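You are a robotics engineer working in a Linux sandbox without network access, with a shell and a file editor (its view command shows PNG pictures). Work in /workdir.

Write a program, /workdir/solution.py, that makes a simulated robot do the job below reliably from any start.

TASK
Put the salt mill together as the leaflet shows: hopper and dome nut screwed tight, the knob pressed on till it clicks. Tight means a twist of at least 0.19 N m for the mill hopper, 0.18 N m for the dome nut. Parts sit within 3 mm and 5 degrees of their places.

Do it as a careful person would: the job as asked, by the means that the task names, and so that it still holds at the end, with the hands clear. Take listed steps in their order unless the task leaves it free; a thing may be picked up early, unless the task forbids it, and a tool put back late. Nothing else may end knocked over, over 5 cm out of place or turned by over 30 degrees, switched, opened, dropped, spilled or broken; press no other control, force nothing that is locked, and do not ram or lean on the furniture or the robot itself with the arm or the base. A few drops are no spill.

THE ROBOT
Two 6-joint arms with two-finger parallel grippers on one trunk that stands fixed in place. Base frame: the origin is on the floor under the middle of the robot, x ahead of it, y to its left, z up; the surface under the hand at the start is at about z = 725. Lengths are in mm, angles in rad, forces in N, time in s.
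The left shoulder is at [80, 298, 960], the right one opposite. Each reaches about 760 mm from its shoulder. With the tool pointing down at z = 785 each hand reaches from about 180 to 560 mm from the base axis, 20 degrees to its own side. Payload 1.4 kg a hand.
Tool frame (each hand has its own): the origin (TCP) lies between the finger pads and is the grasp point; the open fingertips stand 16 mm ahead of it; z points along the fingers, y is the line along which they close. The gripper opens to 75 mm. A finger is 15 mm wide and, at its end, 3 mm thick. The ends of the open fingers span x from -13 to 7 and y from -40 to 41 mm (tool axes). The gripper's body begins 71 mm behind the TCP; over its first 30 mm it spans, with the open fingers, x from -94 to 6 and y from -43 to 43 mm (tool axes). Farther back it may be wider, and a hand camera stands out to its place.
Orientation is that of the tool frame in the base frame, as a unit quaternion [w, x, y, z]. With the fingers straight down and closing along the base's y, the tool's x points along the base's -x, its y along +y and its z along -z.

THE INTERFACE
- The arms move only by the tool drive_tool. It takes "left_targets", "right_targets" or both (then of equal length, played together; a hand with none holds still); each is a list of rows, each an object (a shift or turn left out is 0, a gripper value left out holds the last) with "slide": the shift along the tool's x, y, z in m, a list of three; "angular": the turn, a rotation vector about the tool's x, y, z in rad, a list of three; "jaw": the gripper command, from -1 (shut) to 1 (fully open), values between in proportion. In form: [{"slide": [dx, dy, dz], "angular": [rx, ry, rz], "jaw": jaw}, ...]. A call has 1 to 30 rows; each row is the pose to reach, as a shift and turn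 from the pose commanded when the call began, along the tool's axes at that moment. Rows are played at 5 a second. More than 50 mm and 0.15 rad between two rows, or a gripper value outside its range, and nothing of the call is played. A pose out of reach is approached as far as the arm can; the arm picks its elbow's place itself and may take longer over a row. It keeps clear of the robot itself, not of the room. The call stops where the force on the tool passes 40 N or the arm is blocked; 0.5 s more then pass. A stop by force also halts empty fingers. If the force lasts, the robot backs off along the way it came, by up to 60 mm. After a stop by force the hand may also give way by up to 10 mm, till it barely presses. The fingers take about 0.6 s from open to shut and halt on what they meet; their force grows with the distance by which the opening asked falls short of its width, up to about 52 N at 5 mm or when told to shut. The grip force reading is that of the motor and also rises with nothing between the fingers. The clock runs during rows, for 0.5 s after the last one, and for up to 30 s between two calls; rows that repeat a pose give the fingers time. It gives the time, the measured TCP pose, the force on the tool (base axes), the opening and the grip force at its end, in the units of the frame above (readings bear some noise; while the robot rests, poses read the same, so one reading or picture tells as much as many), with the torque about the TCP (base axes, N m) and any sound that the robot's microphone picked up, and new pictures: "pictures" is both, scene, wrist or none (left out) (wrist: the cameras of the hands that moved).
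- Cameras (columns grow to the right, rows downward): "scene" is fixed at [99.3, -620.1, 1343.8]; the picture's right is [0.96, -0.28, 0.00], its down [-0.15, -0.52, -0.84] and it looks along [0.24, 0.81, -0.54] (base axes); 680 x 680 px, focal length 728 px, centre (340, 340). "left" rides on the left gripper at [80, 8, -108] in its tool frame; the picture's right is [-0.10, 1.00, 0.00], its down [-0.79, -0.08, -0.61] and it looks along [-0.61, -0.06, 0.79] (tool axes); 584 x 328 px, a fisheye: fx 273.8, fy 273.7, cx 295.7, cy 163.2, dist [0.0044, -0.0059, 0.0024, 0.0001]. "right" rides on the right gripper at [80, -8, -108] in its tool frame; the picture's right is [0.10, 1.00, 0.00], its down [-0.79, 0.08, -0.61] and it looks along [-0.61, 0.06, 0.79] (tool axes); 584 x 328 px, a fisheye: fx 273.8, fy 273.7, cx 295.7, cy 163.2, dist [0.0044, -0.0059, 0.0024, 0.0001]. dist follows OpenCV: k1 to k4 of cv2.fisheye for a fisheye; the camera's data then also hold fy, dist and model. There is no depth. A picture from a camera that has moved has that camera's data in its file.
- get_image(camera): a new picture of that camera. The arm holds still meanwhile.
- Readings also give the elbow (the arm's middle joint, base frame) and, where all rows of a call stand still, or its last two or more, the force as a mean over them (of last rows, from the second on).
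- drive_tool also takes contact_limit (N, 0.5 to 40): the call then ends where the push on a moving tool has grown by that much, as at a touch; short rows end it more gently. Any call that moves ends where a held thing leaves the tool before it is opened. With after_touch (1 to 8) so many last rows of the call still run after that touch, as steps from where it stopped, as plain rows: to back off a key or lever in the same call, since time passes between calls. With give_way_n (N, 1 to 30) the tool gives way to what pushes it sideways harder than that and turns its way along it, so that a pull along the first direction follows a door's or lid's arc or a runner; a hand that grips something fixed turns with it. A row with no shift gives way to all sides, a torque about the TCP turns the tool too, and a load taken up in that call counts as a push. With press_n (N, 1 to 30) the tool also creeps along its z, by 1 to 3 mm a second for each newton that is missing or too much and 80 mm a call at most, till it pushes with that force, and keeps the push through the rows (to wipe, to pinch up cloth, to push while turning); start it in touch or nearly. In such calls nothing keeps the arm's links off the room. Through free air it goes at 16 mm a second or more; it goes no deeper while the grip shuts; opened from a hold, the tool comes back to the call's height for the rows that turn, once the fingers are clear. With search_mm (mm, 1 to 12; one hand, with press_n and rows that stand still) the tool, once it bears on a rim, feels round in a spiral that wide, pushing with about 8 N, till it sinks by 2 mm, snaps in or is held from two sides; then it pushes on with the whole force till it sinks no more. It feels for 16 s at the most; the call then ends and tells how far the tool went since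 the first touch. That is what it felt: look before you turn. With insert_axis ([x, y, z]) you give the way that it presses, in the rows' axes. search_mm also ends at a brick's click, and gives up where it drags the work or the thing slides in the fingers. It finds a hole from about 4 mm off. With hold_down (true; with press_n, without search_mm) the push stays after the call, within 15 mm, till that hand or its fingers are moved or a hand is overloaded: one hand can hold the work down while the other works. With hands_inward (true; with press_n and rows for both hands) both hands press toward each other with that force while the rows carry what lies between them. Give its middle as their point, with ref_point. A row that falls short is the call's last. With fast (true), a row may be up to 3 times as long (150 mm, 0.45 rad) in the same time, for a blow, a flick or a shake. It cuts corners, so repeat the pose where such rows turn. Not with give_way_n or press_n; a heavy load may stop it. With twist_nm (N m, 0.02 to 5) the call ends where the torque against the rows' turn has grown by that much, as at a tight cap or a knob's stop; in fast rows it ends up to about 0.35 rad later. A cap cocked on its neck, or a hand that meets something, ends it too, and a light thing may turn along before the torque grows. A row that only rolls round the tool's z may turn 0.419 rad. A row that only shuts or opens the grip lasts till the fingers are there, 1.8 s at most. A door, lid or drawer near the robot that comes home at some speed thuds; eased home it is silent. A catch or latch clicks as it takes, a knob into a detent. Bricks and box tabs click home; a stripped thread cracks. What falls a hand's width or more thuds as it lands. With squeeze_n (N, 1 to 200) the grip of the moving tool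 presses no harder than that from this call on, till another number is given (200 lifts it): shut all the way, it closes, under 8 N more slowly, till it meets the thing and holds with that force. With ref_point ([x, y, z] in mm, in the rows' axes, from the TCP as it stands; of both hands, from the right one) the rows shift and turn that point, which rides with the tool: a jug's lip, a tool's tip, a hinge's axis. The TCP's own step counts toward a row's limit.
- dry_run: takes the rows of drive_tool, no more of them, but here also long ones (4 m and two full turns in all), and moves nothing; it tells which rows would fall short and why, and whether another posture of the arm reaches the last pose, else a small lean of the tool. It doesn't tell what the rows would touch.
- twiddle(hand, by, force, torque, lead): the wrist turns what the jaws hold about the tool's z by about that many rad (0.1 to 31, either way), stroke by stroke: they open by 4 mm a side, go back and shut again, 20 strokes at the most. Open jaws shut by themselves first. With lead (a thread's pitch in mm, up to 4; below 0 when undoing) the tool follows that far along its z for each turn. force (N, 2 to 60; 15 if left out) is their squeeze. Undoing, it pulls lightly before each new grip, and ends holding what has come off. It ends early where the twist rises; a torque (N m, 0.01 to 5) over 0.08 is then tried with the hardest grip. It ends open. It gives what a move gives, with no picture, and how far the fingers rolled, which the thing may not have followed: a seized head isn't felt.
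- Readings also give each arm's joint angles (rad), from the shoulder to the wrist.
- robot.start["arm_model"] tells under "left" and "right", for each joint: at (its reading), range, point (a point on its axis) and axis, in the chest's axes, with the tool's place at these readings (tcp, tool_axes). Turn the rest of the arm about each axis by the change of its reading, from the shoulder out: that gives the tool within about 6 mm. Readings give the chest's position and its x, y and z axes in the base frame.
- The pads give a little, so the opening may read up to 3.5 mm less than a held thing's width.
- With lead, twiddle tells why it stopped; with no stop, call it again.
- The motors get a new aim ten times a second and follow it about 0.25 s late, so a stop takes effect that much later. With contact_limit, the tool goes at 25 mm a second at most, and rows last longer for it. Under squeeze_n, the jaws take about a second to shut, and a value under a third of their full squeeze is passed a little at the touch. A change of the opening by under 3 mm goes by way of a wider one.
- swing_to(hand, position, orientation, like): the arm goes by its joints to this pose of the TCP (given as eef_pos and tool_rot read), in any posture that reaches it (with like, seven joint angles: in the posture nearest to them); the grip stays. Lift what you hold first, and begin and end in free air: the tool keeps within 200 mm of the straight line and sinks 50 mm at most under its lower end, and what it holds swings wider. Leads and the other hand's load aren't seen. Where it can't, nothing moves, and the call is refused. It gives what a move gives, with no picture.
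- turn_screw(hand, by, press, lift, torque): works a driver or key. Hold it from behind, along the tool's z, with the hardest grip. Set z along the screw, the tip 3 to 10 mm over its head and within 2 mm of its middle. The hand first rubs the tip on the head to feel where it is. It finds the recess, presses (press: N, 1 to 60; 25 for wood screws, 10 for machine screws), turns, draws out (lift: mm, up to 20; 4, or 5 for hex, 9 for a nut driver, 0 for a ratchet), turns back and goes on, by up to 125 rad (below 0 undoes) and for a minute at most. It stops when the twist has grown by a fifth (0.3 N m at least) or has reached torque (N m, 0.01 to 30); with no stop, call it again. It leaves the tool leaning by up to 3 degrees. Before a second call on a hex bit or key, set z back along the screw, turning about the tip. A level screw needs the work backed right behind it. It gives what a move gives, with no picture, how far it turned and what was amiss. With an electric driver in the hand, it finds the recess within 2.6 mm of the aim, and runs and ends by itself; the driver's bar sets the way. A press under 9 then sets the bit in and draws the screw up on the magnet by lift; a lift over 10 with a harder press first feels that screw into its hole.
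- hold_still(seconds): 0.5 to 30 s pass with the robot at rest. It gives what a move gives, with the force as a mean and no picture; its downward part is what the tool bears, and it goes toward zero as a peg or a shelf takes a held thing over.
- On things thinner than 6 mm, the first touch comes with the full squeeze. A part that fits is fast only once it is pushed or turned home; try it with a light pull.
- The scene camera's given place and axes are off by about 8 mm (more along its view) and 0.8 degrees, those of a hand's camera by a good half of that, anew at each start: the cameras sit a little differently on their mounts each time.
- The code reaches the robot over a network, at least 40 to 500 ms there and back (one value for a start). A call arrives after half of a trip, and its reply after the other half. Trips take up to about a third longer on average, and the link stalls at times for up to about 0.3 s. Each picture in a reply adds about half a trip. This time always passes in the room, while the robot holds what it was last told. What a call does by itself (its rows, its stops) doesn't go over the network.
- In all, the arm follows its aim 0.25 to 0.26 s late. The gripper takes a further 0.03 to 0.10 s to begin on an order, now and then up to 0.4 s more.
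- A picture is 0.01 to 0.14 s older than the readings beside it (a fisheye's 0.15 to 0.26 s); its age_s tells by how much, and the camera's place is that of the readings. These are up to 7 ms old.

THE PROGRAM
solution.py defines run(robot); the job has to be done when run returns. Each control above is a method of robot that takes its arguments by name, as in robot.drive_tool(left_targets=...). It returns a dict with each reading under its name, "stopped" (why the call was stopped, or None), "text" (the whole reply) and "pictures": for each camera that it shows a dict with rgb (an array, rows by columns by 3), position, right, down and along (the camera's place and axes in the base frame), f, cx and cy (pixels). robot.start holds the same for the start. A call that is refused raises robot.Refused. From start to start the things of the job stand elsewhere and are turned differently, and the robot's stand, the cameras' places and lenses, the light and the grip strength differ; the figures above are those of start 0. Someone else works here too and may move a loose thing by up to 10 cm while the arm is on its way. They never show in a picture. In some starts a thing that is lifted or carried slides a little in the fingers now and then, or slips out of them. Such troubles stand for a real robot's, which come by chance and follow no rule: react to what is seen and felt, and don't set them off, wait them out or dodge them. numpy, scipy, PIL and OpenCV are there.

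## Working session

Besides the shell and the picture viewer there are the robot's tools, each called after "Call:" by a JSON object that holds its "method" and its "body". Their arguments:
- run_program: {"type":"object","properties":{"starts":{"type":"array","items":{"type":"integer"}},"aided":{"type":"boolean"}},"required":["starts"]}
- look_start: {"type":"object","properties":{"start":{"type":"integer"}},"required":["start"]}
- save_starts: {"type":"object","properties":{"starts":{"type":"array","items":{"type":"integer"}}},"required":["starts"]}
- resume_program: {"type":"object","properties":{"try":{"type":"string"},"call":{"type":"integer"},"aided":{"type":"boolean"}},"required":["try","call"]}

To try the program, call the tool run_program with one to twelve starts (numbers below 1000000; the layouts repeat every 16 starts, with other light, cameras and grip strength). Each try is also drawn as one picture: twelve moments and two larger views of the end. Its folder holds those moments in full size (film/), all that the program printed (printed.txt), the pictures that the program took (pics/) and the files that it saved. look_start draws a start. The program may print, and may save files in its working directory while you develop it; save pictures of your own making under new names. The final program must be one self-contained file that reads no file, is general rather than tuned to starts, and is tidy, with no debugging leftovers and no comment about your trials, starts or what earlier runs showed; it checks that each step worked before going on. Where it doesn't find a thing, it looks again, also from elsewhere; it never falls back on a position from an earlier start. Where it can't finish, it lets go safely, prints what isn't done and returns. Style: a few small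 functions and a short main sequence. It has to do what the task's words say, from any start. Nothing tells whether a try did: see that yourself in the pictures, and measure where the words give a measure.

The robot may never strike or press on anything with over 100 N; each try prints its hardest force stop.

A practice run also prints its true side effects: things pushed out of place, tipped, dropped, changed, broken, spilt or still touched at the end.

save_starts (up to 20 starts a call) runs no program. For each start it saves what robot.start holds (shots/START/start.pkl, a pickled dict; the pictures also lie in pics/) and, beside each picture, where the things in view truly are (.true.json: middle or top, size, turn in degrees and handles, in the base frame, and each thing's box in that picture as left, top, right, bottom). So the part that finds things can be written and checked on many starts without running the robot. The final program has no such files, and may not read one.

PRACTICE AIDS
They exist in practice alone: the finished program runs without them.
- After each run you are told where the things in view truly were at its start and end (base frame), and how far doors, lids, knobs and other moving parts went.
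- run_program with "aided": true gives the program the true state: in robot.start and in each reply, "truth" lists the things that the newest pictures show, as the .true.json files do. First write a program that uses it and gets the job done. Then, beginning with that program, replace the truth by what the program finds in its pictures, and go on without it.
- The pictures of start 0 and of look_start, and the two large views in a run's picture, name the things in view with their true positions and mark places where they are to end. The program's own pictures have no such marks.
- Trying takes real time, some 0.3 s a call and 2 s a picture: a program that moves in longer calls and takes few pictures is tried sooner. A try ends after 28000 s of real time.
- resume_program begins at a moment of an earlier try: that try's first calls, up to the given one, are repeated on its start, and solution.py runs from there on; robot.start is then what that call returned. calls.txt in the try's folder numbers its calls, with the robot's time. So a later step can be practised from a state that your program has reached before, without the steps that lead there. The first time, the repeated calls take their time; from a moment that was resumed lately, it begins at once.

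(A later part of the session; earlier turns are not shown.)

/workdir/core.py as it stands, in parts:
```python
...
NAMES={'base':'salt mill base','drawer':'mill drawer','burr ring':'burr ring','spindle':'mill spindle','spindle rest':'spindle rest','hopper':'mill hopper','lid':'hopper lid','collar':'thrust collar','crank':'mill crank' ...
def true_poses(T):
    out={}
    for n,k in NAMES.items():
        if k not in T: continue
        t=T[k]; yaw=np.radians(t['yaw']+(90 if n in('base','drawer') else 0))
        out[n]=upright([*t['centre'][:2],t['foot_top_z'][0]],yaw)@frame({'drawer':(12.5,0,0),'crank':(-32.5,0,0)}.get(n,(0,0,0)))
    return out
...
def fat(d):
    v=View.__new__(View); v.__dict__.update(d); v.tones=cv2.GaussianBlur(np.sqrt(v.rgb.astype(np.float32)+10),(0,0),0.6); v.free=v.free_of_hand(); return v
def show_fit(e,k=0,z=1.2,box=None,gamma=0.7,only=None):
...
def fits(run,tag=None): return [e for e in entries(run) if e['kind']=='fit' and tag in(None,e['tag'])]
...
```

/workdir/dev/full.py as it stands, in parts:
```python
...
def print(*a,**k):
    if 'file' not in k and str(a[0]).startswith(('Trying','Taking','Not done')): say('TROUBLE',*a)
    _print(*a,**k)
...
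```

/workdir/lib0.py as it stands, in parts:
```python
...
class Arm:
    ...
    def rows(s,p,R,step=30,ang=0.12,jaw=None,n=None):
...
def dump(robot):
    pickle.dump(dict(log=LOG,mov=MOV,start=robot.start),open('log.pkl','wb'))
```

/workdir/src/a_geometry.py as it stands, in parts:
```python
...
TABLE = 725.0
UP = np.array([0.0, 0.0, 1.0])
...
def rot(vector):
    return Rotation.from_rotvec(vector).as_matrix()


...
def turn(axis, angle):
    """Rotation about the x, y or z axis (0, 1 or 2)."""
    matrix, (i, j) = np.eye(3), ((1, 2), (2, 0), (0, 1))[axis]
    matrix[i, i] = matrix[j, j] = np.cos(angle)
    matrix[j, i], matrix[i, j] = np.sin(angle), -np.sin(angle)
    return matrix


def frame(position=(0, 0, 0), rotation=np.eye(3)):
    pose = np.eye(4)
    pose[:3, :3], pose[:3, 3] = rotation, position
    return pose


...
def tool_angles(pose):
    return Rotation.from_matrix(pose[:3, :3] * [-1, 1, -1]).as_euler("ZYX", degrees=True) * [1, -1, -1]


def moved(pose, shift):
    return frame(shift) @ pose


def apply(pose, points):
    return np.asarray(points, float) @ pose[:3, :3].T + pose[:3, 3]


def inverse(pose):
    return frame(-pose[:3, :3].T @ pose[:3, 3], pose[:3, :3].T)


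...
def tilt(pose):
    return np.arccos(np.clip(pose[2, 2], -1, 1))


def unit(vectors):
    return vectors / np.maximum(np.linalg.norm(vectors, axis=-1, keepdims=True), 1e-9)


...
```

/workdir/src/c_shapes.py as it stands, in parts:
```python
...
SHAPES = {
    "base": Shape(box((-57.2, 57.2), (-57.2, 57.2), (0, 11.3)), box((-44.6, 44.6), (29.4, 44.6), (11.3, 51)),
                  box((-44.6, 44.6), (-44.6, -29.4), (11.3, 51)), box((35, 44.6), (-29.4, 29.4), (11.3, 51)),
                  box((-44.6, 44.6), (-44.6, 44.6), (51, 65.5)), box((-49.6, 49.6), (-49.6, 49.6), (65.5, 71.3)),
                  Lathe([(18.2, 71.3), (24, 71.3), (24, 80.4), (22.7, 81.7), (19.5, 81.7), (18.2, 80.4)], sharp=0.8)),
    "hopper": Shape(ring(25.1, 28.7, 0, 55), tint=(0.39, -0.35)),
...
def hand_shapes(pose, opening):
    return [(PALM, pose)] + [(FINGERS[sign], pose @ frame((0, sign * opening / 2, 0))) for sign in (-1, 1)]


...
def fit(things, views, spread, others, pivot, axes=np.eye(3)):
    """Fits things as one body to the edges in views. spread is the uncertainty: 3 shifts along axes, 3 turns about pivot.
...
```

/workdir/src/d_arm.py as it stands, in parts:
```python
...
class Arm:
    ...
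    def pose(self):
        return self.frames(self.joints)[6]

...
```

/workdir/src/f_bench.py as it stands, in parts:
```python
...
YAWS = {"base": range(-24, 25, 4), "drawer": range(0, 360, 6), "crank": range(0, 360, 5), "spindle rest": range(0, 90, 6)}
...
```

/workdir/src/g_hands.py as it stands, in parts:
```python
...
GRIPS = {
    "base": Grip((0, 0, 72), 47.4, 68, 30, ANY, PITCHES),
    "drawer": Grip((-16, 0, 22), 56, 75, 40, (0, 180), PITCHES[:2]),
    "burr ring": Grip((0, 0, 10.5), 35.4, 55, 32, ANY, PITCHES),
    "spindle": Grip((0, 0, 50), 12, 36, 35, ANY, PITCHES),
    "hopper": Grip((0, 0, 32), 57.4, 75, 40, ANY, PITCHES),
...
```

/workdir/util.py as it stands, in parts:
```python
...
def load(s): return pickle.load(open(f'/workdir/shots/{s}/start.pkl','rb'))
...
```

```bash
cd /workdir && sed -n 290,540p src/h_steps.py; cat bias.py; cat core.py
```

```text
            self.note("lowered", [arm.held], short(), (arm.pose - hand)[:2, 3])
            if short() < 1 or short() > before - 1:
                break

    def leave(self, arm, eyes):
        """Lets go of a part on the mill and makes sure that it sits there."""
        name = self.let_go(arm, 25)
        self.poses[name] = upright(self.place(name, FITS[name].seat), heading(self.poses[name]))
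        views = [self.look(eye) for eye in eyes]
        self.locate_mill(views)
        if not self.measure([name], views, 1, 3, 0.05):
            del self.poses[name]
            raise Trouble(f"the {name} has not stayed on the mill")
        self.note("height", [name], self.height_of(self.poses[name]))
        if self.height_of(self.poses[name]) > FITS[name].seat + 3.5:
            raise Trouble(f"the {name} does not sit")
        self.built[name] = upright(FITS[name].seat * UP, heading(self.on_base(self.poses[name])))

    def seated(self, arm, eyes):
        """Tells by sight if the held part is down."""
        ledges, seat = FITS[arm.held]
        self.sight_in(arm, eyes)
        if np.linalg.norm((arm.part[:3, 3] - self.place(arm.held, seat))[:2]) > 8:
            raise Trouble(f"the {arm.held} has gone down beside its place")
        return self.height_of(arm.part) < min(seat + 6, (seat + ledges[-1]) / 2)

    def stack(self, name, yaws=ANY, sweep=(0,)):
        """Puts a part on the mill's axis, with one of the headings yaws; one that must be turned to fit is swept to and fro."""
        arm, hand, eyes = self.offer(name, yaws, sweep)
        for _ in range(3):
            self.pass_ledges(arm, hand, eyes, sweep)
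            self.lower(arm, FITS[name].seat)
            if self.seated(arm, eyes):
                return self.leave(arm, eyes)
            arm.dip(-HOVER / 2)
        raise Trouble(f"the {name} does not go down")

    def insert_spindle(self):
        """The cone is tucked into the burr ring with its rim aslant, is righted there, and is rocked till its peg drops in."""
        arm, hand, eyes = self.offer("spindle")
        (rim, peg), seat = FITS["spindle"]
        for count in range(5):
            ahead = turn(2, np.radians(tool_angles(hand(rim))[0]) + np.pi * (count % 2))[:, 0]

            def aslant(height, lean, shift=0, bearing=0):
                pivot = self.place("spindle", height + rim - peg)
                return frame(pivot + shift * ahead, rot(lean * turn(2, bearing) @ np.cross(UP, ahead))) @ frame(-pivot) @ hand(height)

            arm.go(aslant(rim + 14, 0.2, -2.5), 6)
            self.sight_in(arm, eyes)
            arm.settle(aslant(rim, 0.2, -2.5), apply(arm.grip, (rim - peg) * UP), 0.7, 2, HOVER + 3)
            self.note("over", ["spindle"], rim, (inverse(self.poses["base"]) @ arm.part @ [0, 0, 10, 1])[:3], ahead)
            arm.dip(self.height_of(arm.part) - rim + 5)
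            self.note("dipped", ["spindle"], (inverse(self.poses["base"]) @ arm.part @ [0, 0, 10, 1])[:3])
            arm.follow([aslant(rim - 4 - step / 2, 0.2, step / 2 - 2) for step in range(7)], force=ahead - UP)
            self.note("slid", ["spindle"], (inverse(self.poses["base"]) @ arm.part @ [0, 0, 10, 1])[:3])
            arm.follow([aslant(rim - 7 - 5 * share, 0.2 * (1 - share), 1 - share) for share in np.linspace(0, 1, 12)], force=ahead / 2)
            self.note("righted", ["spindle"], (inverse(self.poses["base"]) @ arm.part @ [0, 0, 10, 1])[:3])
            if self.height_of(arm.part) < rim - 5:
                self.lower(arm, seat)
                if self.height_of(arm.part) > seat + 4:
                    arm.follow([aslant(peg - 6, 0.06, 0, bearing) for bearing in np.linspace(0, 12, 28)] + [hand(peg - 6)] * 2)
                    self.note("rocked", ["spindle"], (inverse(self.poses["base"]) @ arm.part @ [0, 0, 10, 1])[:3])
                    self.lower(arm, seat)
                if self.seated(arm, eyes):
                    return self.leave(arm, eyes)
            arm.rise(rim + 12 - self.height_of(arm.part), 3)
        raise Trouble("the spindle does not go down")

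    # Screwing

    def strokes(self, name, helper):
        """An arm, its poses round a part on the mill's axis by heading, and the first and last heading of a stroke."""
        options, offsets = [], np.arange(-70, 71, 5)
        theirs = helper and balls_of(helper.frames(helper.joints), 0)
        for arm, pitch in product([arm for arm in self.arms.values() if arm is not helper], (15, 20, 25, 30)):
            hand = lambda yaw, rise=0, pitch=pitch: (tool(apply(self.poses["base"], (THREADS[name].height + rise) * UP), yaw, pitch + rise / 5)
                                                     @ frame(-FINGERTIP))
            ahead = np.degrees(np.arctan2(*(self.poses["base"][:3, 3] - shoulder(arm.side))[1::-1]))
            poses = [hand(ahead + offset) for offset in offsets]
            free = self.clearance(arm, poses, GRIPS[name].width + 16, self.things(name, "crank", "spindle"), theirs) > 0
            free &= [slack(arm.joints_at(pose)) > 0.05 for pose in poses]
            span = [np.abs(offsets)[~free & (sign * offsets >= 0)].min(initial=75) - 5 for sign in (-1, 1)]
            options.append((sum(span) - 2 * pitch - 99 * (min(span) < 10), arm, hand, ahead + span[1], ahead - span[0]))
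        _, arm, hand, first, last = max(options, key=lambda option: option[0])
        if first - last < 30:
            raise Trouble(f"there is no room to turn the {name}")
        return arm, hand, first, last

    def tighten(self, name, arm, start, span, tightness, shares):
        """Turns a part on in small steps with the hardest grip, and adds the share of the torque at each to shares."""
        arm.settle(start, FINGERTIP, 1.2, 2, tries=6)
        arm.jaws(0, squeeze_n=200)
        hand, thread, angle = arm.pose, THREADS[name], 0
        holds = grips(arm, GRIPS[name]) and (hand - start)[2, 3] > -4
        while holds and angle < span and not is_tight(thread, shares) and (angle < 6 * thread.step or shares[-1] > thread.snug):
            angle += thread.step
            arm.follow([self.swung(hand, np.radians(part - angle)) for part in (thread.step / 2, 0)], rest=0)
            shares.append(tightness(arm))
            self.note("torque", [name, "spindle", "base"], shares[-1], arm.twist())
        return angle

    def screw(self, name, tightness, helper=None):
        """Runs a part down its thread with light strokes, then tightens it. tightness gives the share of the torque wanted."""
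        thread, opening = THREADS[name], GRIPS[name].width + 16
        arm, hand, first, last = self.strokes(name, helper)
        self.note("strokes", [name], first, last, tool_angles(hand(0)), SIGN[arm.side])
        if not helper:
            self.park(arm.other)
        middle, span = (first + last) / 2, min(first - last, 25 * thread.step)
        arc = lambda start, end, step, rise: [hand(yaw, rise) for yaw in np.linspace(start, end, int(abs(end - start) / step) + 2)[1:]]
        self.travel(arm, hand(middle, 38), opening)
        self.locate_mill([self.look(arm)])
        arm.go(hand(middle), 6)
        turned, shares, firm = 0, [0], False
        while not is_tight(thread, shares) and turned < 360 * (thread.turns + 2):
            arm.follow(arc(tool_angles(arm.pose)[0], middle + span / 2 if firm else first, 7.5, 1), opening, rest=0)
            if firm:
                angle = self.tighten(name, arm, hand(middle + span / 2), span, tightness, shares)
                turned, firm = turned + max(angle, 15), not angle or shares[-1] > thread.snug
                self.ease(arm, opening)
                continue
            arm.settle(hand(first), FINGERTIP, 2.5, 3, tries=2)
            try:
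                arm.follow(arc(first, last, thread.row, 0), 0, -UP, 0, squeeze_n=thread.squeeze, twist_nm=0.2)
            except Trouble:
                firm = True
            turned += max(first - tool_angles(arm.pose)[0], 15)
            firm = firm or turned > 360 * thread.turns or (helper and tightness(arm) > thread.snug)
            self.note("stroke", [name, "spindle", "crank"], turned / 360, arm.opening, tightness(arm), (arm.pose - hand(last))[:3, 3])
        arm.follow(arc(tool_angles(arm.pose)[0], middle, 7.5, 1) + between(hand(middle), hand(middle, 38), 10), opening)
        if not is_tight(thread, shares):
            raise Trouble(f"the {name} does not get tight")
        self.check_screwed(name, arm)

    def check_screwed(self, name, arm):
        """Makes sure that a tight part has gone all the way down."""
        self.built[name] = frame(THREADS[name].seat * UP)
        views = [self.look(arm)]
        self.locate_mill(views)
        if self.measure([name], views, 0.6, 2, 0.01) and self.height_of(self.poses[name]) > THREADS[name].seat + 4:
            raise Trouble(f"the {name} is stuck above its seat")

    def screw_hopper(self):
        self.screw("hopper", lambda arm: arm.twist() / TIGHT_AT_WRIST)

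    def screw_nut(self):
        """The spindle would turn with the nut, so the right hand's shut fingers stand in the crank's way and feel the torque."""
        helper = self.arms["right"]
        stop = lambda back, up=0: self.poses["base"] @ tool((8, -55, 161 + up), 74, 79) @ frame(-FINGERTIP - (0, 0, back))
        self.park(helper.other)
        self.travel(helper, stop(36, 15), 0)
        self.locate_mill([self.look(helper)])
        helper.go(stop(36), 8)
        helper.go(stop(0), 5)
        helper.settle(stop(0), FINGERTIP, 1.5, 2, tries=4)
        helper.drive([helper.q] * 2)

        def tightness(arm):
            force = STIFFNESS[4] * (helper.aim - helper.q + FRICTION)[4] / (LINKS[6] + FINGERTIP)[2]
            return force * (CRANK_LENGTH - 8) / TIGHT_AT_CRANK + 1.4 * max(0, arm.twist() - TIGHT_AT_WRIST)

        self.screw("dome nut", tightness, helper)
        helper.go(stop(40) @ frame((0, 12, 0)), 6)
        self.set_crank(np.radians(-85))
        views = [self.look(helper.other)]
        self.locate_mill(views)
        self.locate_crank(views)

    # The knob

    def press_knob(self):
        """Sets the knob on the crank's pin and presses no harder than it needs to click."""
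        arm, hand, eyes = self.offer("knob")
        arm.heard = ""
        self.pass_ledges(arm, hand, eyes)
        self.lower(arm, FITS["knob"].seat)
        rest = arm.readings_at(arm.pose)
        for force in range(4, 29, 3):
            self.note("press", ["knob", "crank", "lid"], force, self.height_of(arm.part))
            if "snap" in arm.heard or "click" in arm.heard:
                self.built["knob"] = self.on_base(arm.part)
                return self.swing_crank(arm)
            if self.height_of(arm.part) < FITS["knob"].seat - 14:
                break
            lead = arm.lead(rest, -force * UP)
            arm.drive([rest + lead + np.clip(lead, -FRICTION, FRICTION)] * 2)
        raise Trouble("the knob does not click")

    def swing_crank(self, arm):
        """With the knob in the hand, brings the crank level and toward the heading that the leaflet shows; then lets go."""
        knob = self.on_base(arm.part)
        yaw = np.arctan2(knob[1, 3], knob[0, 3])
        angle = np.clip(wrap(CRANK_HEADING - yaw), -0.5, 0.5)
        self.set_crank(yaw)
        level = moved(arm.pose, (self.poses["knob"] - arm.part)[:3, 3])
        arm.follow([self.swung(level, part) for part in np.linspace(0, angle, int(abs(angle) / 0.04) + 2)])
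        arm.settle(self.swung(level, angle), arm.grip[:3, 3], 1.5, 2.5, tries=3)
        self.note("swung", ["knob", "crank", "spindle", "lid"], angle)
        self.let_go(arm, 40)
        self.set_crank(yaw + angle)

    def aim_crank(self):
        """Makes sure that the knob is on and that the crank points as in the leaflet."""
        for _ in range(9):
            miss = wrap(CRANK_HEADING - heading(self.built["crank"]))
            choice = self.choose("knob", self.poses["knob"], [self.swung(self.poses["knob"], np.clip(miss, -0.5, 0.5))])
            arm = min(self.arms.values(), key=lambda arm: np.linalg.norm((arm.pose - self.poses["knob"])[:3, 3]))
            if np.linalg.norm((arm.pose - self.poses["knob"])[:3, 3]) > 90 and choice.arm:
                arm = choice.arm
                self.park(arm.other)
                self.travel(arm, moved(self.poses["knob"] @ choice.grasp, 40 * UP), 50)
            views = [self.look(arm)]
            self.locate_mill(views)
            if abs(wrap(CRANK_HEADING - self.locate_crank(views))) < 0.055:
                return
            self.pick("knob", choice)
            self.swing_crank(choice.arm)
        raise Trouble("the crank does not point the right way")

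    # Trouble

    def free_hands(self):
        """Lets go of the mill, and stands a part that is still held on the table; the spindle, which cannot stand, is kept."""
        for arm in self.arms.values():
            arm.relax()
            if arm.held:
                arm.jaws(0)
                arm.held = arm.held if arm.opening > arm.hold.width / 4 else None
            if arm.held in self.built:
                self.let_go(arm, 40)
                self.set_mill(self.poses["base"])
            elif not arm.held and 5 < arm.opening < 70:
                self.ease(arm, arm.opening + 12)
                arm.rise(35)
        for arm in self.arms.values():
            part = arm.held and arm.part
            if arm.held and np.linalg.norm((part - self.poses["base"])[:2, 3]) < 20:
                arm.rise(max(0, 25 + 175 * ("spindle" in self.built) - self.height_of(part)), 3)
            if arm.held not in (None, "spindle"):
                self.park(arm.other)
                spots = self.free_spots(arm.held, part, [(ELBOW_ROOM, self.poses["base"]), (CORRIDOR, self.poses["base"])])
                self.put_down(arm, self.handiest(arm, sum(spots, [])))
from core import *
import collections
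R=collections.defaultdict(list); keep=collections.defaultdict(list)
for d in sorted(glob.glob('runs/02[345]_*')):
    seen=collections.Counter()
    for e in fits(d[5:],'grip'):
        n=e['names'][0]; T=true_poses(e['truth']); v=e['views']
        new=e['motion']@e['poses'][n]; eye=v[0]['pose'][:3,3]; h=unit((new[:3,3]-eye)*[1,1,0]); side=np.cross(UP,h)
        if len(v)==1:
            dd=new[:3,3]-e['poses'][n][:3,3]; R[n,'pick'].append((dd@h,dd@side,dd[2],new[2,3]-725-6*(n=='spindle')))
        else:
            seen[n]+=1
            if seen[n]>2 or 'base' not in T or n not in T: continue
            t=e['truth'][NAMES[n]]; mid=apply(new,(0,0,SHAPES[n].middle[2])); tm=np.array(t['centre'],float)
            if n=='crank': mid=apply(new,(32.5,0,10))
            err=(mid-e['all']['base'][:3,3])-(tm-T['base'][:3,3])
            R[n,'two%d'%seen[n]].append((err@h,err@side,err[2],e['q'])); keep[n].append({k:e[k] for k in ('views','poses','motion','all','truth','n')}|{'run':d})
for k in sorted(R):
    a=np.array(R[k]); print(k,len(a),'med',np.median(a,0),'sd',a.std(0),'max',np.abs(a-np.median(a,0)).max(0))
for n in ('dome nut','knob','hopper','lid'): pickle.dump(keep[n],open('/tmp/keep_%s.pkl'%n[:3],'wb'))
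from util import *
import time,sys,glob
exec(''.join(open(f).read() for f in sorted(glob.glob('/workdir/src/[a-y]_*.py'))))
np.set_printoptions(precision=2,suppress=True,linewidth=200)
def draw(v,pts_list,z,box=None,col=(0,255,0),gamma=1.0):
    u0,v0,u1,v1=box or (0,0,584,328)
    im=cv2.warpAffine(v.rgb,np.array([[z,0,-z*u0],[0,z,-z*v0]],float),(int(z*(u1-u0)),int(z*(v1-v0))),flags=cv2.INTER_CUBIC)
    if gamma!=1: im=(255*(im/255)**gamma).astype(np.uint8)
    for P in pts_list:
        for p in (v.pixels(np.asarray(P,float))-[u0,v0])*z: cv2.circle(im,tuple(int(round(x*16)) for x in p),10,col,-1,cv2.LINE_AA,4)
    return im
def side_view(v,c,w,z0,z1,s=5,gamma=0.8):
    "rectify onto the vertical plane through c that faces the camera; grid in mm"
    d=unit(np.r_[c[:2]-v.pose[:2,3],0]); r=np.cross(d,UP)
    a,b=np.meshgrid(np.arange(-w*s,w*s)/s,z1-np.arange((z1-z0)*s)/s)
    P=np.r_[c[:2],0]+a[...,None]*r+b[...,None]*UP; uv=v.pixels(P).astype(np.float32)
    return (255*(cv2.remap(v.rgb,uv[...,0],uv[...,1],cv2.INTER_CUBIC)/255)**gamma).astype(np.uint8)
def top_view(v,c,w,s=5,yaw=0,gamma=0.8):
    a,b=np.meshgrid(np.arange(-w*s,w*s)/s,np.arange(-w*s,w*s)/s)
    P=apply(upright(c,yaw),np.stack([-b,-a,0*a],-1)); uv=v.pixels(P).astype(np.float32)
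    return (255*(cv2.remap(v.rgb,uv[...,0],uv[...,1],cv2.INTER_CUBIC)/255)**gamma).astype(np.uint8)
def plane_view(v,o,ea,eb,a0,a1,b0,b1,s,gamma=0.8,tick=10,lines=False):
    a,b=np.meshgrid(a0+np.arange(int((a1-a0)*s))/s,b1-np.arange(int((b1-b0)*s))/s)
    uv=v.pixels(np.asarray(o,float)+a[...,None]*np.asarray(ea)+b[...,None]*np.asarray(eb)).astype(np.float32)
    im=(255*(cv2.remap(v.rgb,uv[...,0],uv[...,1],cv2.INTER_CUBIC)/255)**gamma).astype(np.uint8)
    A=range(int(np.ceil(a0/tick))*tick,int(a1)+1,tick); B=range(int(np.ceil(b0/tick))*tick,int(b1)+1,tick)
    for x in A:
        for y in B: cv2.circle(im,(int(round((x-a0)*s)),int(round((b1-y)*s))),1,(0,255,0),-1)
        if x%(2*tick)==0: cv2.putText(im,str(x),(int((x-a0)*s)-8,12),0,0.38,(0,0,255))
    for y in B:
        if y%(2*tick)==0: cv2.putText(im,str(y),(2,int((b1-y)*s)+4),0,0.38,(0,0,255))
    return im
NAMES={'base':'salt mill base','drawer':'mill drawer','burr ring':'burr ring','spindle':'mill spindle','spindle rest':'spindle rest','hopper':'mill hopper','lid':'hopper lid','collar':'thrust collar','crank':'mill crank','dome nut':'dome nut','knob':'crank knob'}
def true_poses(T):
    out={}
    for n,k in NAMES.items():
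        if k not in T: continue
        t=T[k]; yaw=np.radians(t['yaw']+(90 if n in('base','drawer') else 0))
        out[n]=upright([*t['centre'][:2],t['foot_top_z'][0]],yaw)@frame({'drawer':(12.5,0,0),'crank':(-32.5,0,0)}.get(n,(0,0,0)))
    return out
def crop(v,shape,pose,others=(),n=200,gamma=0.8):
    P,px,_=outline([(shape,pose)],v,list(others))
    if not len(P): return np.zeros((n,n,3),np.uint8)
    c=(px.max(0)+px.min(0))/2; r=(px.max(0)-px.min(0)).max()/2*1.2+4
    return cv2.resize(draw(v,[P],n/2/r,(c[0]-r,c[1]-r,c[0]+r,c[1]+r),gamma=gamma),(n,n))
def log(run): return pickle.load(open(f'/workdir/runs/{run}/log.pkl','rb'))
def all_truth(D,upto=None):
    T={}
    for r in [D['start']]+[c[2] for c in D['calls'][:upto]]:
        for t in r.get('truth') or []: T[t['name']]=t
    return T
def views_of(D,tags):
    return [View(n['side'],D['calls'][n['call']-1][2]['pictures'][n['side']],n['opening'],n.get('lag',-np.sign(n['aim']-n['q'])*BACKLASH),np.eye(4)) for n in D['notes'] if n['tag'] in tags]
def entries(run):
    out=[]; f=open(f'/workdir/runs/{run}/log.pkl','rb')
    while True:
        try: out.append(pickle.load(f))
        except EOFError: return out
def fat(d):
    v=View.__new__(View); v.__dict__.update(d); v.tones=cv2.GaussianBlur(np.sqrt(v.rgb.astype(np.float32)+10),(0,0),0.6); v.free=v.free_of_hand(); return v
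def show_fit(e,k=0,z=1.2,box=None,gamma=0.7,only=None):
    v=fat(e['views'][k]); th=[(SHAPES[n],e['motion']@p) for n,p in e['poses'].items()]
    oth=[(SHAPES[n],p) for n,p in e['all'].items() if n not in e['poses']]
    P,px,_=outline(th,v,oth)
    if box=='auto' and len(P):
        c=(px.max(0)+px.min(0))/2; r=(px.max(0)-px.min(0)).max()/2*1.25+6; z0=z; z=z0/2/r
        return cv2.resize(draw(v,[P],z,(c[0]-r,c[1]-r,c[0]+r,c[1]+r),gamma=gamma),(z0,z0))
    if box=='auto': return np.zeros((z,z,3),np.uint8)
    return draw(v,[P],z,box,gamma=gamma)
def fits(run,tag=None): return [e for e in entries(run) if e['kind']=='fit' and tag in(None,e['tag'])]
def pics_of(run):
    "views rebuilt from a run's pictures"
    E=[e for e in entries(run) if e['kind']=='call']; out=[]; op={'left':75,'right':75}
    files=[f for f in sorted(glob.glob(f'/workdir/runs/{run}/pics/*.json')) if 'true' not in f and '/000_' not in f]
    for e in E:
        for s in op: op[s]=e['reply'].get(s+'_grip_width',op[s])
        if e['name']=='get_image':
            f=files[len(out)]; p=json.load(open(f)); p=p.get('camera',p) if isinstance(p.get('camera'),dict) else p; p['rgb']=np.ascontiguousarray(cv2.imread(f[:-4]+'png')[...,::-1])
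            out.append((e['n'],e['kw']['camera'],p,op[e['kw']['camera']]))
    return out
def fake_arm(side):
    a=Arm.__new__(Arm); a.side=side; a.stand=np.eye(4); a.errors=USUAL_ERRORS; a.play=np.zeros(6); a.lag=np.zeros(6); a.held=None; a.sag=np.zeros(6); a.friction=FRICTION; a.opening=75; a.q=joints_for(side,mirrored(side,300,350,1020,0,10,0)); return a
def fake_bench():
    b=Assembly.__new__(Assembly); b.arms={s:fake_arm(s) for s in SIGN}; b.poses={}; b.room=[(TRUNK,np.eye(4))]; b.built=['base']; b.note=lambda *a:None; return b
def survey_of(run):
    views=[View(s,p,op,np.zeros(6),np.eye(4)) for n,s,p,op in pics_of(run)[:22]]
    b=fake_bench(); b.find_base(views); b.origin=b.poses['base'][:2,3]
    return b,views
def load_ck(run,n):
    d=pickle.load(open(f'/workdir/runs/{run}/ck_{n}.pkl','rb')); b=fake_bench(); b.__dict__.update(d['bench']); b.sight=Sight.__new__(Sight); b.sight.__dict__.update(d['sight'])
    b.room=[(TRUNK,np.eye(4)),(SURROUNDINGS,frame((*b.origin,TABLE)))]
    for s,x in d['arms'].items(): b.arms[s].__dict__.update(x); b.arms[s].hold=x.get('hold') and Grip(*x['hold'])
    return b
def qof(r,side): return joints_read(side,r)
def joint_log(run,aim0=None):
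    "per call: n, side, aims (rows), q before, q after"
    aim=dict(aim0 or {}); q={}; out=[]
    for e in entries(run):
        if e['kind']!='call' or 'left_eef_pos' not in e['reply']: continue
        r=e['reply']; new={s:qof(r,s) for s in SIGN}
        if e['name']=='swing_to':
            s=e['kw']['hand']; aim[s]=joints_for(s,frame(e['kw']['position'],Rotation.from_quat(np.roll(e['kw']['orientation'],-1)).as_matrix()))
        for s in SIGN:
            if e['name']=='drive_tool' and s+'_targets' in e['kw'] and s in aim:
                P=chain(s,aim[s])[6]; A=[joints_for(s,P@frame(np.array(w['slide'])*1000,rot(w['angular']))) for w in e['kw'][s+'_targets']]
                out.append(dict(n=e['n'],side=s,aim0=aim[s],aims=np.array(A),q0=q.get(s),q=new[s],t=r['time_s'],e=e)); aim[s]=A[-1]
        q=new
    return out
def edge_score(shape,sets,reach=2):
    "mean edge strength at the outline, slightly smoothed along the normal"
    tot=n=0
    for pose,views,others in sets:
        for v in views:
            P,px,nr=outline([(shape,pose)],v,others)
            if len(P):
                s=edge_strength(v,px,nr,reach); m=s.shape[1]//2
                tot+=(s[:,m]*0.5+(s[:,m-1]+s[:,m+1])*0.25-0.5*(s[:,0]+s[:,-1])).sum(); n+=len(P)
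    return tot/max(n,1)
def tune(make,par,sets,spread,rounds=2,steps=(-2,-1.3,-.8,-.4,0,.4,.8,1.3,2),only=None):
    for r in range(rounds):
        sh=make(**par); qs=[]
        for s in sets:
            m,q=fit([(sh,s[0])],s[1],spread,s[2],s[0][:3,3]); s[0]=m@s[0]; qs.append(q)
        print('round',r,'q',np.round(qs,2),'z',np.round([s[0][2,3] for s in sets],1))
        for k in only or par:
            sc=np.array([edge_score(make(**{**par,k:par[k]+d}),sets) for d in steps]); i=sc.argmax(); d=steps[i]
            if 0<i<len(steps)-1:
                c=np.polyfit(steps[i-1:i+2],sc[i-1:i+2],2); d=-c[1]/2/c[0]
            par[k]=round(par[k]+d,2); print(' %s=%.1f(%.0f)'%(k,par[k],1e3*(sc.max()-np.median(sc))),end='')
        print(); steps=tuple(x*0.6 for x in steps)
    return par
```

```bash
cd /workdir && time ./py bias.py; ls runs | sed 's/_.*//' | uniq -c | tail -8; df -h . | tail -1
```

```text
('base', 'pick') 23 med [-0.13  0.17  0.13  0.1 ] sd [0.82 0.64 0.61 0.44] max [1.66 1.67 1.71 0.93]
('burr ring', 'pick') 29 med [ 0.53 -0.03  1.24 -0.73] sd [1.07 0.28 1.22 0.73] max [2.24 0.6  3.42 1.8 ]
('burr ring', 'two1') 23 med [ 0.52  0.31 -0.54  0.65] sd [0.59 0.35 0.53 0.05] max [1.01 0.91 0.96 0.11]
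('burr ring', 'two2') 23 med [ 0.6  -0.01 -0.58  0.65] sd [0.53 0.33 0.6  0.05] max [1.64 0.9  1.59 0.13]
('collar', 'pick') 28 med [ 1.2   0.01 -0.25 -1.53] sd [0.46 0.27 0.5  0.53] max [0.99 0.61 1.12 1.57]
('collar', 'two1') 23 med [ 0.73  0.21 -0.37  0.83] sd [0.64 0.38 0.54 0.04] max [1.44 0.93 0.87 0.08]
('collar', 'two2') 23 med [ 0.22  0.28 -0.72  0.79] sd [0.51 0.53 0.81 0.04] max [1.22 1.55 2.17 0.09]
('crank', 'pick') 39 med [ 0.46 -0.05  0.76  1.07] sd [1.53 0.41 1.35 1.57] max [5.79 1.13 6.63 8.53]
('crank', 'two1') 23 med [-0.99  0.36  2.14  0.58] sd [1.3  1.   0.61 0.05] max [2.97 2.68 1.4  0.1 ]
('crank', 'two2') 23 med [-1.11 -0.1   1.63  0.54] sd [1.28 1.04 0.69 0.04] max [3.07 2.15 1.9  0.1 ]
('dome nut', 'pick') 29 med [ 1.67 -0.01 -1.3  -1.86] sd [1.07 0.33 1.21 1.18] max [2.55 0.76 2.29 2.3 ]
('dome nut', 'two1') 23 med [ 0.3   0.46 -0.14  0.77] sd [1.2  0.57 1.03 0.07] max [4.54 1.46 3.37 0.16]
('dome nut', 'two2') 23 med [ 0.21  0.05 -0.47  0.74] sd [1.05 0.55 0.98 0.07] max [3.89 1.02 3.7  0.12]
('drawer', 'pick') 198 med [ 0.21 -0.01  0.2  20.26] sd [ 0.78  0.3   0.72 10.21] max [ 2.56  1.46  2.31 21.6 ]
('hopper', 'pick') 31 med [ 1.35 -0.23  1.01 -1.46] sd [1.   0.31 0.92 0.55] max [2.31 0.63 2.28 1.6 ]
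('hopper', 'two1') 23 med [ 2.87  0.19 -1.75  0.7 ] sd [1.16 0.73 0.75 0.05] max [2.6  1.98 1.5  0.1 ]
('hopper', 'two2') 23 med [ 0.85  0.28 -1.15  0.65] sd [1.03 0.51 0.58 0.06] max [2.63 1.2  1.21 0.2 ]
('knob', 'pick') 37 med [ 1.58 -0.04 -0.61 -0.82] sd [ 1.8   0.53  1.2  37.28] max [  7.88   1.21   2.43 164.96]
('knob', 'two1') 22 med [-0.27  0.91  1.2   0.72] sd [1.38 1.11 0.6  0.08] max [3.12 3.58 1.99 0.16]
('knob', 'two2') 22 med [-0.8   0.73  1.15  0.76] sd [1.26 0.9  1.36 0.07] max [3.61 1.83 4.5  0.15]
('lid', 'pick') 35 med [ 1.45 -0.06 -0.8  -1.5 ] sd [1.2  0.35 0.93 0.87] max [4.11 0.94 3.01 2.66]
('lid', 'two1') 23 med [0.48 0.11 0.11 0.57] sd [0.89 0.5  0.9  0.04] max [3.02 1.16 2.95 0.1 ]
('lid', 'two2') 23 med [0.3  0.01 0.33 0.59] sd [0.53 0.53 0.94 0.03] max [1.05 1.35 2.9  0.06]
('spindle', 'pick') 23 med [ 0.17 -0.32  2.83  0.63] sd [2.35 0.42 1.97 1.6 ] max [9.61 1.13 5.13 4.67]
('spindle', 'two1') 23 med [-0.08  0.43  1.09  0.58] sd [1.22 0.47 1.32 0.06] max [2.71 1.09 3.85 0.15]
('spindle', 'two2') 23 med [1.32 0.53 1.19 0.53] sd [1.59 0.46 2.18 0.05] max [3.91 1.02 4.94 0.11]
      1 018
      1 019
      1 020
     12 021
      1 022
     12 023
     12 024
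     12 025
/dev/vda        252G  9.2G   72G  12% /
real	0m13.107s
user	0m3.399s
sys	0m8.480s
```

```bash
cd /workdir && cat > chainset.py <<'EOF'
from core import *
import collections
out=[]
for d in sorted(glob.glob('runs/02[345]_*')):
    cur=None
    for e in fits(d[5:],'grip'):
        n=e['names'][0]
        if n in('base','drawer'): continue
        e={k:e[k] for k in ('views','poses','motion','all','truth','n','q')}
        if len(e['views'])==1 and e['poses'][n][2,3]<745:
            cur=dict(run=d[5:],name=n,pick=e,two=[]); out.append(cur)
        elif cur and cur['name']==n and len(e['views'])==2 and len(cur['two'])<2 and NAMES[n] in e['truth']: cur['two'].append(e)
out=[c for c in out if c['two']]
for n in GRIPS:
    L=[c for c in out if c['name']==n]
    if L: pickle.dump(L,open('/tmp/chain_%s.pkl'%n[:3],'wb')); print(n,len(L))
EOF
./py chainset.py
cat > chaintest.py <<'EOF'
from core import *
def squared(grip,hold,middle):
    point,axis=apply(grip,hold.point),grip[:3,2]
    return frame((point[0],middle,point[2]),rot(np.cross(axis,axis*[1,0,1])))@frame(-point)@grip
def error(e,n,new):
    T=true_poses(e['truth']); eye=e['views'][0]['pose'][:3,3]; h=unit((new[:3,3]-eye)*[1,1,0]); side=np.cross(UP,h)
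    mid=apply(new,(32.5,0,10) if n=='crank' else (0,0,SHAPES[n].middle[2])); tm=np.array(e['truth'][NAMES[n]]['centre'],float)
    err=(mid-e['all']['base'][:3,3])-(tm-T['base'][:3,3]); return err@h,err@side,err[2]
def context(e):
    V=[fat(v) for v in e['views']]
    return V,[(SHAPES[k],p) for k,p in e['all'].items()]+hand_shapes(V[0].hand,V[0].opening+2)
def plain(n,start,V,others,spread,fit=fit):
    hand=V[0].hand; shiny=n=='spindle'
    spread=np.array(spread)*[1,0.4 if shiny else 1,1,0.4 if shiny else 1,1,n in YAWS]
    m,q=fit([(SHAPES[n],start)],V,spread,others,apply(hand,(0,0,10)),turn(2,np.radians(tool_angles(hand)[0])))
    return q,m@start
def test(n,variants):
    C=pickle.load(open('/tmp/chain_%s.pkl'%n[:3],'rb')); R={k:[] for k in variants}
    for c in C:
        ctx=[context(e) for e in [c['pick']]+c['two']]
        for k,(pick,two) in variants.items():
            V,o=ctx[0]; q,p=pick(n,c['pick']['poses'][n],V,o); grip=inverse(V[0].hand)@p; row=[]
            for e,(V,o) in zip(c['two'],ctx[1:]):
                was=inverse(V[0].hand)@e['poses'][n]
                start=V[0].hand@squared(grip,GRIPS[n],apply(was,GRIPS[n].point)[1])
                q,p=two(n,start,V,o); grip=inverse(V[0].hand)@p; row+=[*error(e,n,p),q]
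            if len(row)==8: R[k].append(row)
    for k,a in R.items():
        a=np.array(a); print('%-9s %-8s'%(n,k),len(a),'mean',a.mean(0),'sd',a.std(0)[[0,1,2,4,5,6]],'max',np.abs(a).max(0)[[0,2,4,6]],flush=True)
    return R
old_pick=lambda n,s,V,o: plain(n,s,V,o,[1.5,0.7,1.5,0.008,0.005,0.06])
old_two=lambda n,s,V,o: plain(n,s,V,o,[1.5,0.7,1.5,0.008,0.03,0.06])
def flat_pick(n,s,V,o):
    s=s.copy(); s[2,3]=TABLE+6*(n=='spindle'); return plain(n,s,V,o,[1.5,0.7,0.2,0.008,0.005,0.06])
def multi_two(n,s,V,o):
    w=unit(s[:3,3]-V[0].pose[:3,3]); return max((old_two(n,moved(s,d*w),V,o) for d in (0,-3.5,3.5)),key=lambda x:x[0])
if __name__=='__main__':
    for n in sys.argv[1:]: test(n,{'old':(old_pick,old_two),'flat':(flat_pick,old_two),'multi':(old_pick,multi_two)})
EOF
time (./py chaintest.py hopper "dome nut" lid & ./py chaintest.py knob collar crank "burr ring"; wait)
```

```text
burr ring 23
spindle 23
hopper 23
lid 23
collar 23
crank 23
dome nut 23
knob 22
knob      old      22 mean [-0.25  0.84  0.99  0.72 -0.66  0.53  1.13  0.74] sd [1.53 1.13 0.62 1.26 0.9  1.37] max [3.4  1.79 3.52 4.42]
knob      flat     22 mean [-0.64  0.84  1.21  0.74 -0.88  0.53  1.26  0.75] sd [1.13 1.13 0.49 0.93 0.9  1.36] max [3.43 1.8  3.52 4.42]
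knob      multi    22 mean [-0.7   0.84  1.22  0.75 -0.95  0.53  1.27  0.76] sd [1.12 1.14 0.5  0.92 0.89 1.36] max [3.56 1.93 3.68 4.45]
hopper    old      23 mean [ 2.76  0.09 -1.88  0.69  1.19  0.3  -1.05  0.63] sd [1.15 0.73 0.75 1.11 0.5  0.68] max [4.97 3.24 3.45 2.72]
hopper    flat     23 mean [ 2.32  0.09 -1.65  0.68  1.18  0.3  -1.05  0.63] sd [1.3  0.73 0.84 1.11 0.51 0.67] max [4.86 2.88 3.46 2.69]
hopper    multi    23 mean [ 2.87  0.08 -1.96  0.7   1.24  0.3  -1.02  0.65] sd [1.28 0.73 0.8  1.31 0.5  0.62] max [5.22 3.62 5.48 2.15]
collar    old      23 mean [ 0.66  0.27 -0.31  0.83  0.29  0.17 -0.69  0.78] sd [0.64 0.38 0.53 0.42 0.53 0.73] max [2.17 1.17 1.1  2.9 ]
collar    flat     23 mean [ 0.43  0.27 -0.18  0.84  0.12  0.16 -0.58  0.79] sd [0.76 0.37 0.51 0.52 0.53 0.81] max [2.07 1.16 1.06 2.89]
collar    multi    23 mean [ 0.63  0.26 -0.28  0.84  0.11  0.16 -0.57  0.79] sd [1.1  0.38 0.58 0.55 0.53 0.81] max [4.28 1.69 1.2  2.85]
dome nut  old      23 mean [ 0.51  0.23 -0.3   0.77  0.28  0.01 -0.67  0.76] sd [0.91 0.61 0.8  0.79 0.54 0.81] max [2.8  2.22 1.98 2.94]
dome nut  flat     23 mean [-0.04  0.22  0.04  0.77  0.16  0.01 -0.61  0.76] sd [0.9  0.62 0.84 0.68 0.54 0.73] max [2.54 2.4  1.45 2.08]
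dome nut  multi    23 mean [ 0.39  0.24 -0.22  0.79  0.13  0.01 -0.61  0.77] sd [1.38 0.6  1.07 0.8  0.54 0.84] max [5.05 3.63 1.96 2.94]
crank     old      23 mean [-0.9   0.4   2.34  0.55 -0.95  0.14  1.7   0.53] sd [1.51 0.82 1.35 1.2  0.93 0.84] max [3.68 7.98 3.02 3.59]
crank     flat     23 mean [-0.52  0.26  2.04  0.56 -0.76  0.2   1.66  0.53] sd [1.19 0.85 0.8  1.14 1.11 0.83] max [1.86 4.36 2.98 3.58]
crank     multi    23 mean [-0.76  0.26  2.17  0.57 -1.12  0.23  1.7   0.55] sd [1.53 0.88 0.96 1.55 0.99 0.83] max [3.74 4.82 5.89 2.96]
lid       old      23 mean [ 0.69  0.05 -0.18  0.58  0.37  0.1  -0.01  0.59] sd [0.92 0.5  0.88 0.61 0.53 1.  ] max [3.63 3.   2.09 2.54]
lid       flat     23 mean [0.35 0.05 0.08 0.58 0.33 0.1  0.01 0.59] sd [0.68 0.5  0.62 0.55 0.53 0.96] max [2.18 1.29 1.46 2.54]
lid       multi    23 mean [ 0.52  0.05 -0.04  0.59  0.27  0.1   0.05  0.59] sd [0.95 0.5  0.78 0.61 0.53 0.99] max [3.7  2.64 1.39 2.55]
burr ring old      23 mean [ 0.58  0.23 -0.54  0.65  0.57  0.02 -0.81  0.63] sd [0.58 0.35 0.53 0.44 0.34 0.6 ] max [1.49 1.51 1.36 2.17]
burr ring flat     23 mean [ 0.62  0.24 -0.56  0.65  0.58  0.02 -0.82  0.63] sd [0.69 0.36 0.63 0.44 0.35 0.6 ] max [2.25 2.22 1.36 2.16]
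burr ring multi    23 mean [ 0.56  0.23 -0.55  0.65  0.3   0.04 -0.67  0.65] sd [0.84 0.35 0.6  1.25 0.34 0.72] max [2.22 1.53 3.55 2.19]
real	4m24.005s
user	8m41.242s
sys	0m1.947s
```

```bash
cd /workdir && cat > t.py <<'EOF'
from chaintest import *
C=pickle.load(open('/tmp/chain_hop.pkl','rb')); rows=[]
for c in C[12:18]:
    e=c['two'][0]; new=e['motion']@e['poses']['hopper']; err=error(e,'hopper',new); t=e['truth']['mill hopper']
    print(c['run'],np.array(err),t['tilt'],np.degrees(tilt(new)).round(1),t['foot_top_z'],new[2,3].round(1),e['all']['base'][:3,3],true_poses(e['truth'])['base'][:3,3])
    rows.append(np.vstack([show_fit(e,k,330,'auto') for k in (0,1)]))
cv2.imwrite('v/a.png',np.vstack([np.hstack(rows[:3]),np.hstack(rows[3:])])[...,::-1])
EOF
./py t.py
```

```text
025_start57 [ 1.61 -0.04 -1.46] 1 0.8 [925.0, 982.0] 924.0 [450.46  12.48 724.95] [451.  25. 725.]
025_start58 [ 3.73 -0.52 -3.06] 1 1.2 [922.0, 979.0] 920.8 [448.82  10.14 725.35] [452.  18. 725.]
025_start59 [ 2.59  0.79 -1.58] 1 0.3 [927.0, 983.0] 926.0 [410.8   17.12 725.11] [408.  20. 725.]
025_start60 [ 2.35 -0.27 -1.29] 1 0.6 [921.0, 977.0] 920.5 [454.    19.45 725.25] [463.  24. 725.]
025_start61 [ 1.63  0.6  -1.75] 1 1.2 [927.0, 983.0] 926.1 [404.22  43.3  725.38] [412.  33. 725.]
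025_start62 [ 3.04 -0.4  -2.58] 1 1.4 [924.0, 981.0] 923.0 [453.07  45.78 725.09] [461.  34. 725.]
```

View /workdir/v/a.png

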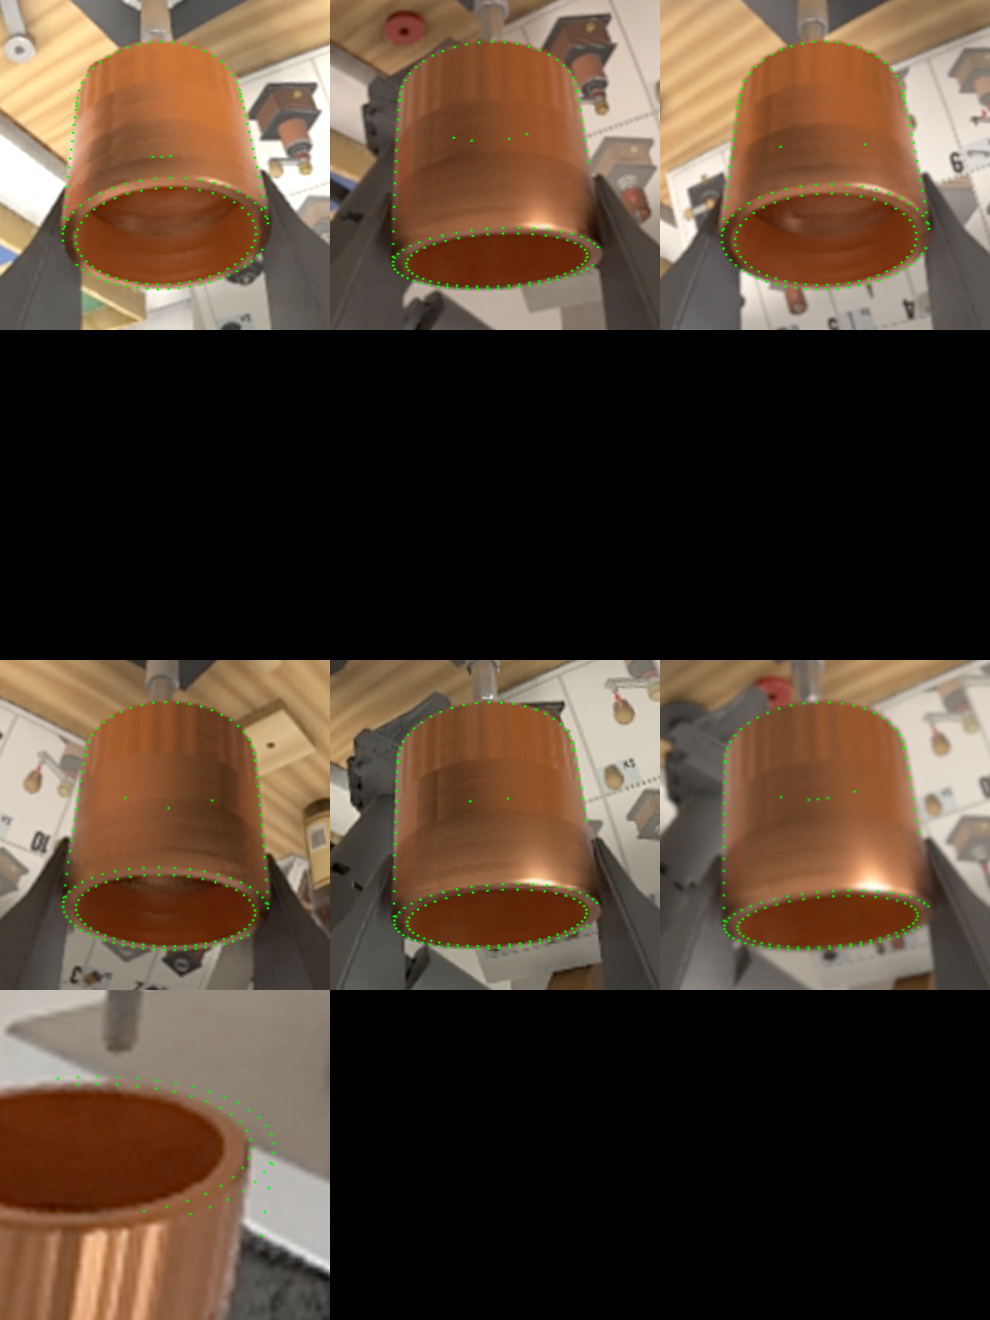

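```bash
cd /workdir && cat > t.py <<'EOF'
from chaintest import *
C=pickle.load(open('/tmp/chain_hop.pkl','rb')); rows=[]
for c in C[12:18]:
    e=c['two'][1]; new=e['motion']@e['poses']['hopper']; err=error(e,'hopper',new); t=e['truth']['mill hopper']
    print(c['run'],np.array(err),t['tilt'],np.degrees(tilt(new)).round(1),t['foot_top_z'],new[2,3].round(1))
    rows.append(np.vstack([show_fit(e,k,400,'auto') for k in (0,1)]))
cv2.imwrite('v/a.png',np.hstack(rows[:4])[...,::-1])
EOF
./py t.py
```

```text
025_start57 [ 0.28  0.2  -1.9 ] 0 0.6 [812.0, 868.0] 811.5
025_start58 [ 0.6   0.4  -1.17] 0 0.5 [816.0, 871.0] 815.4
025_start59 [ 0.45  0.28 -1.25] 0 0.2 [812.0, 867.0] 811.5
025_start60 [ 0.85 -0.14 -1.01] 0 0.2 [816.0, 871.0] 815.1
025_start61 [ 1.42  0.87 -0.85] 1 0.8 [812.0, 868.0] 812.4
025_start62 [-0.06 -0.06 -0.31] 1 0.6 [812.0, 868.0] 812.1
```

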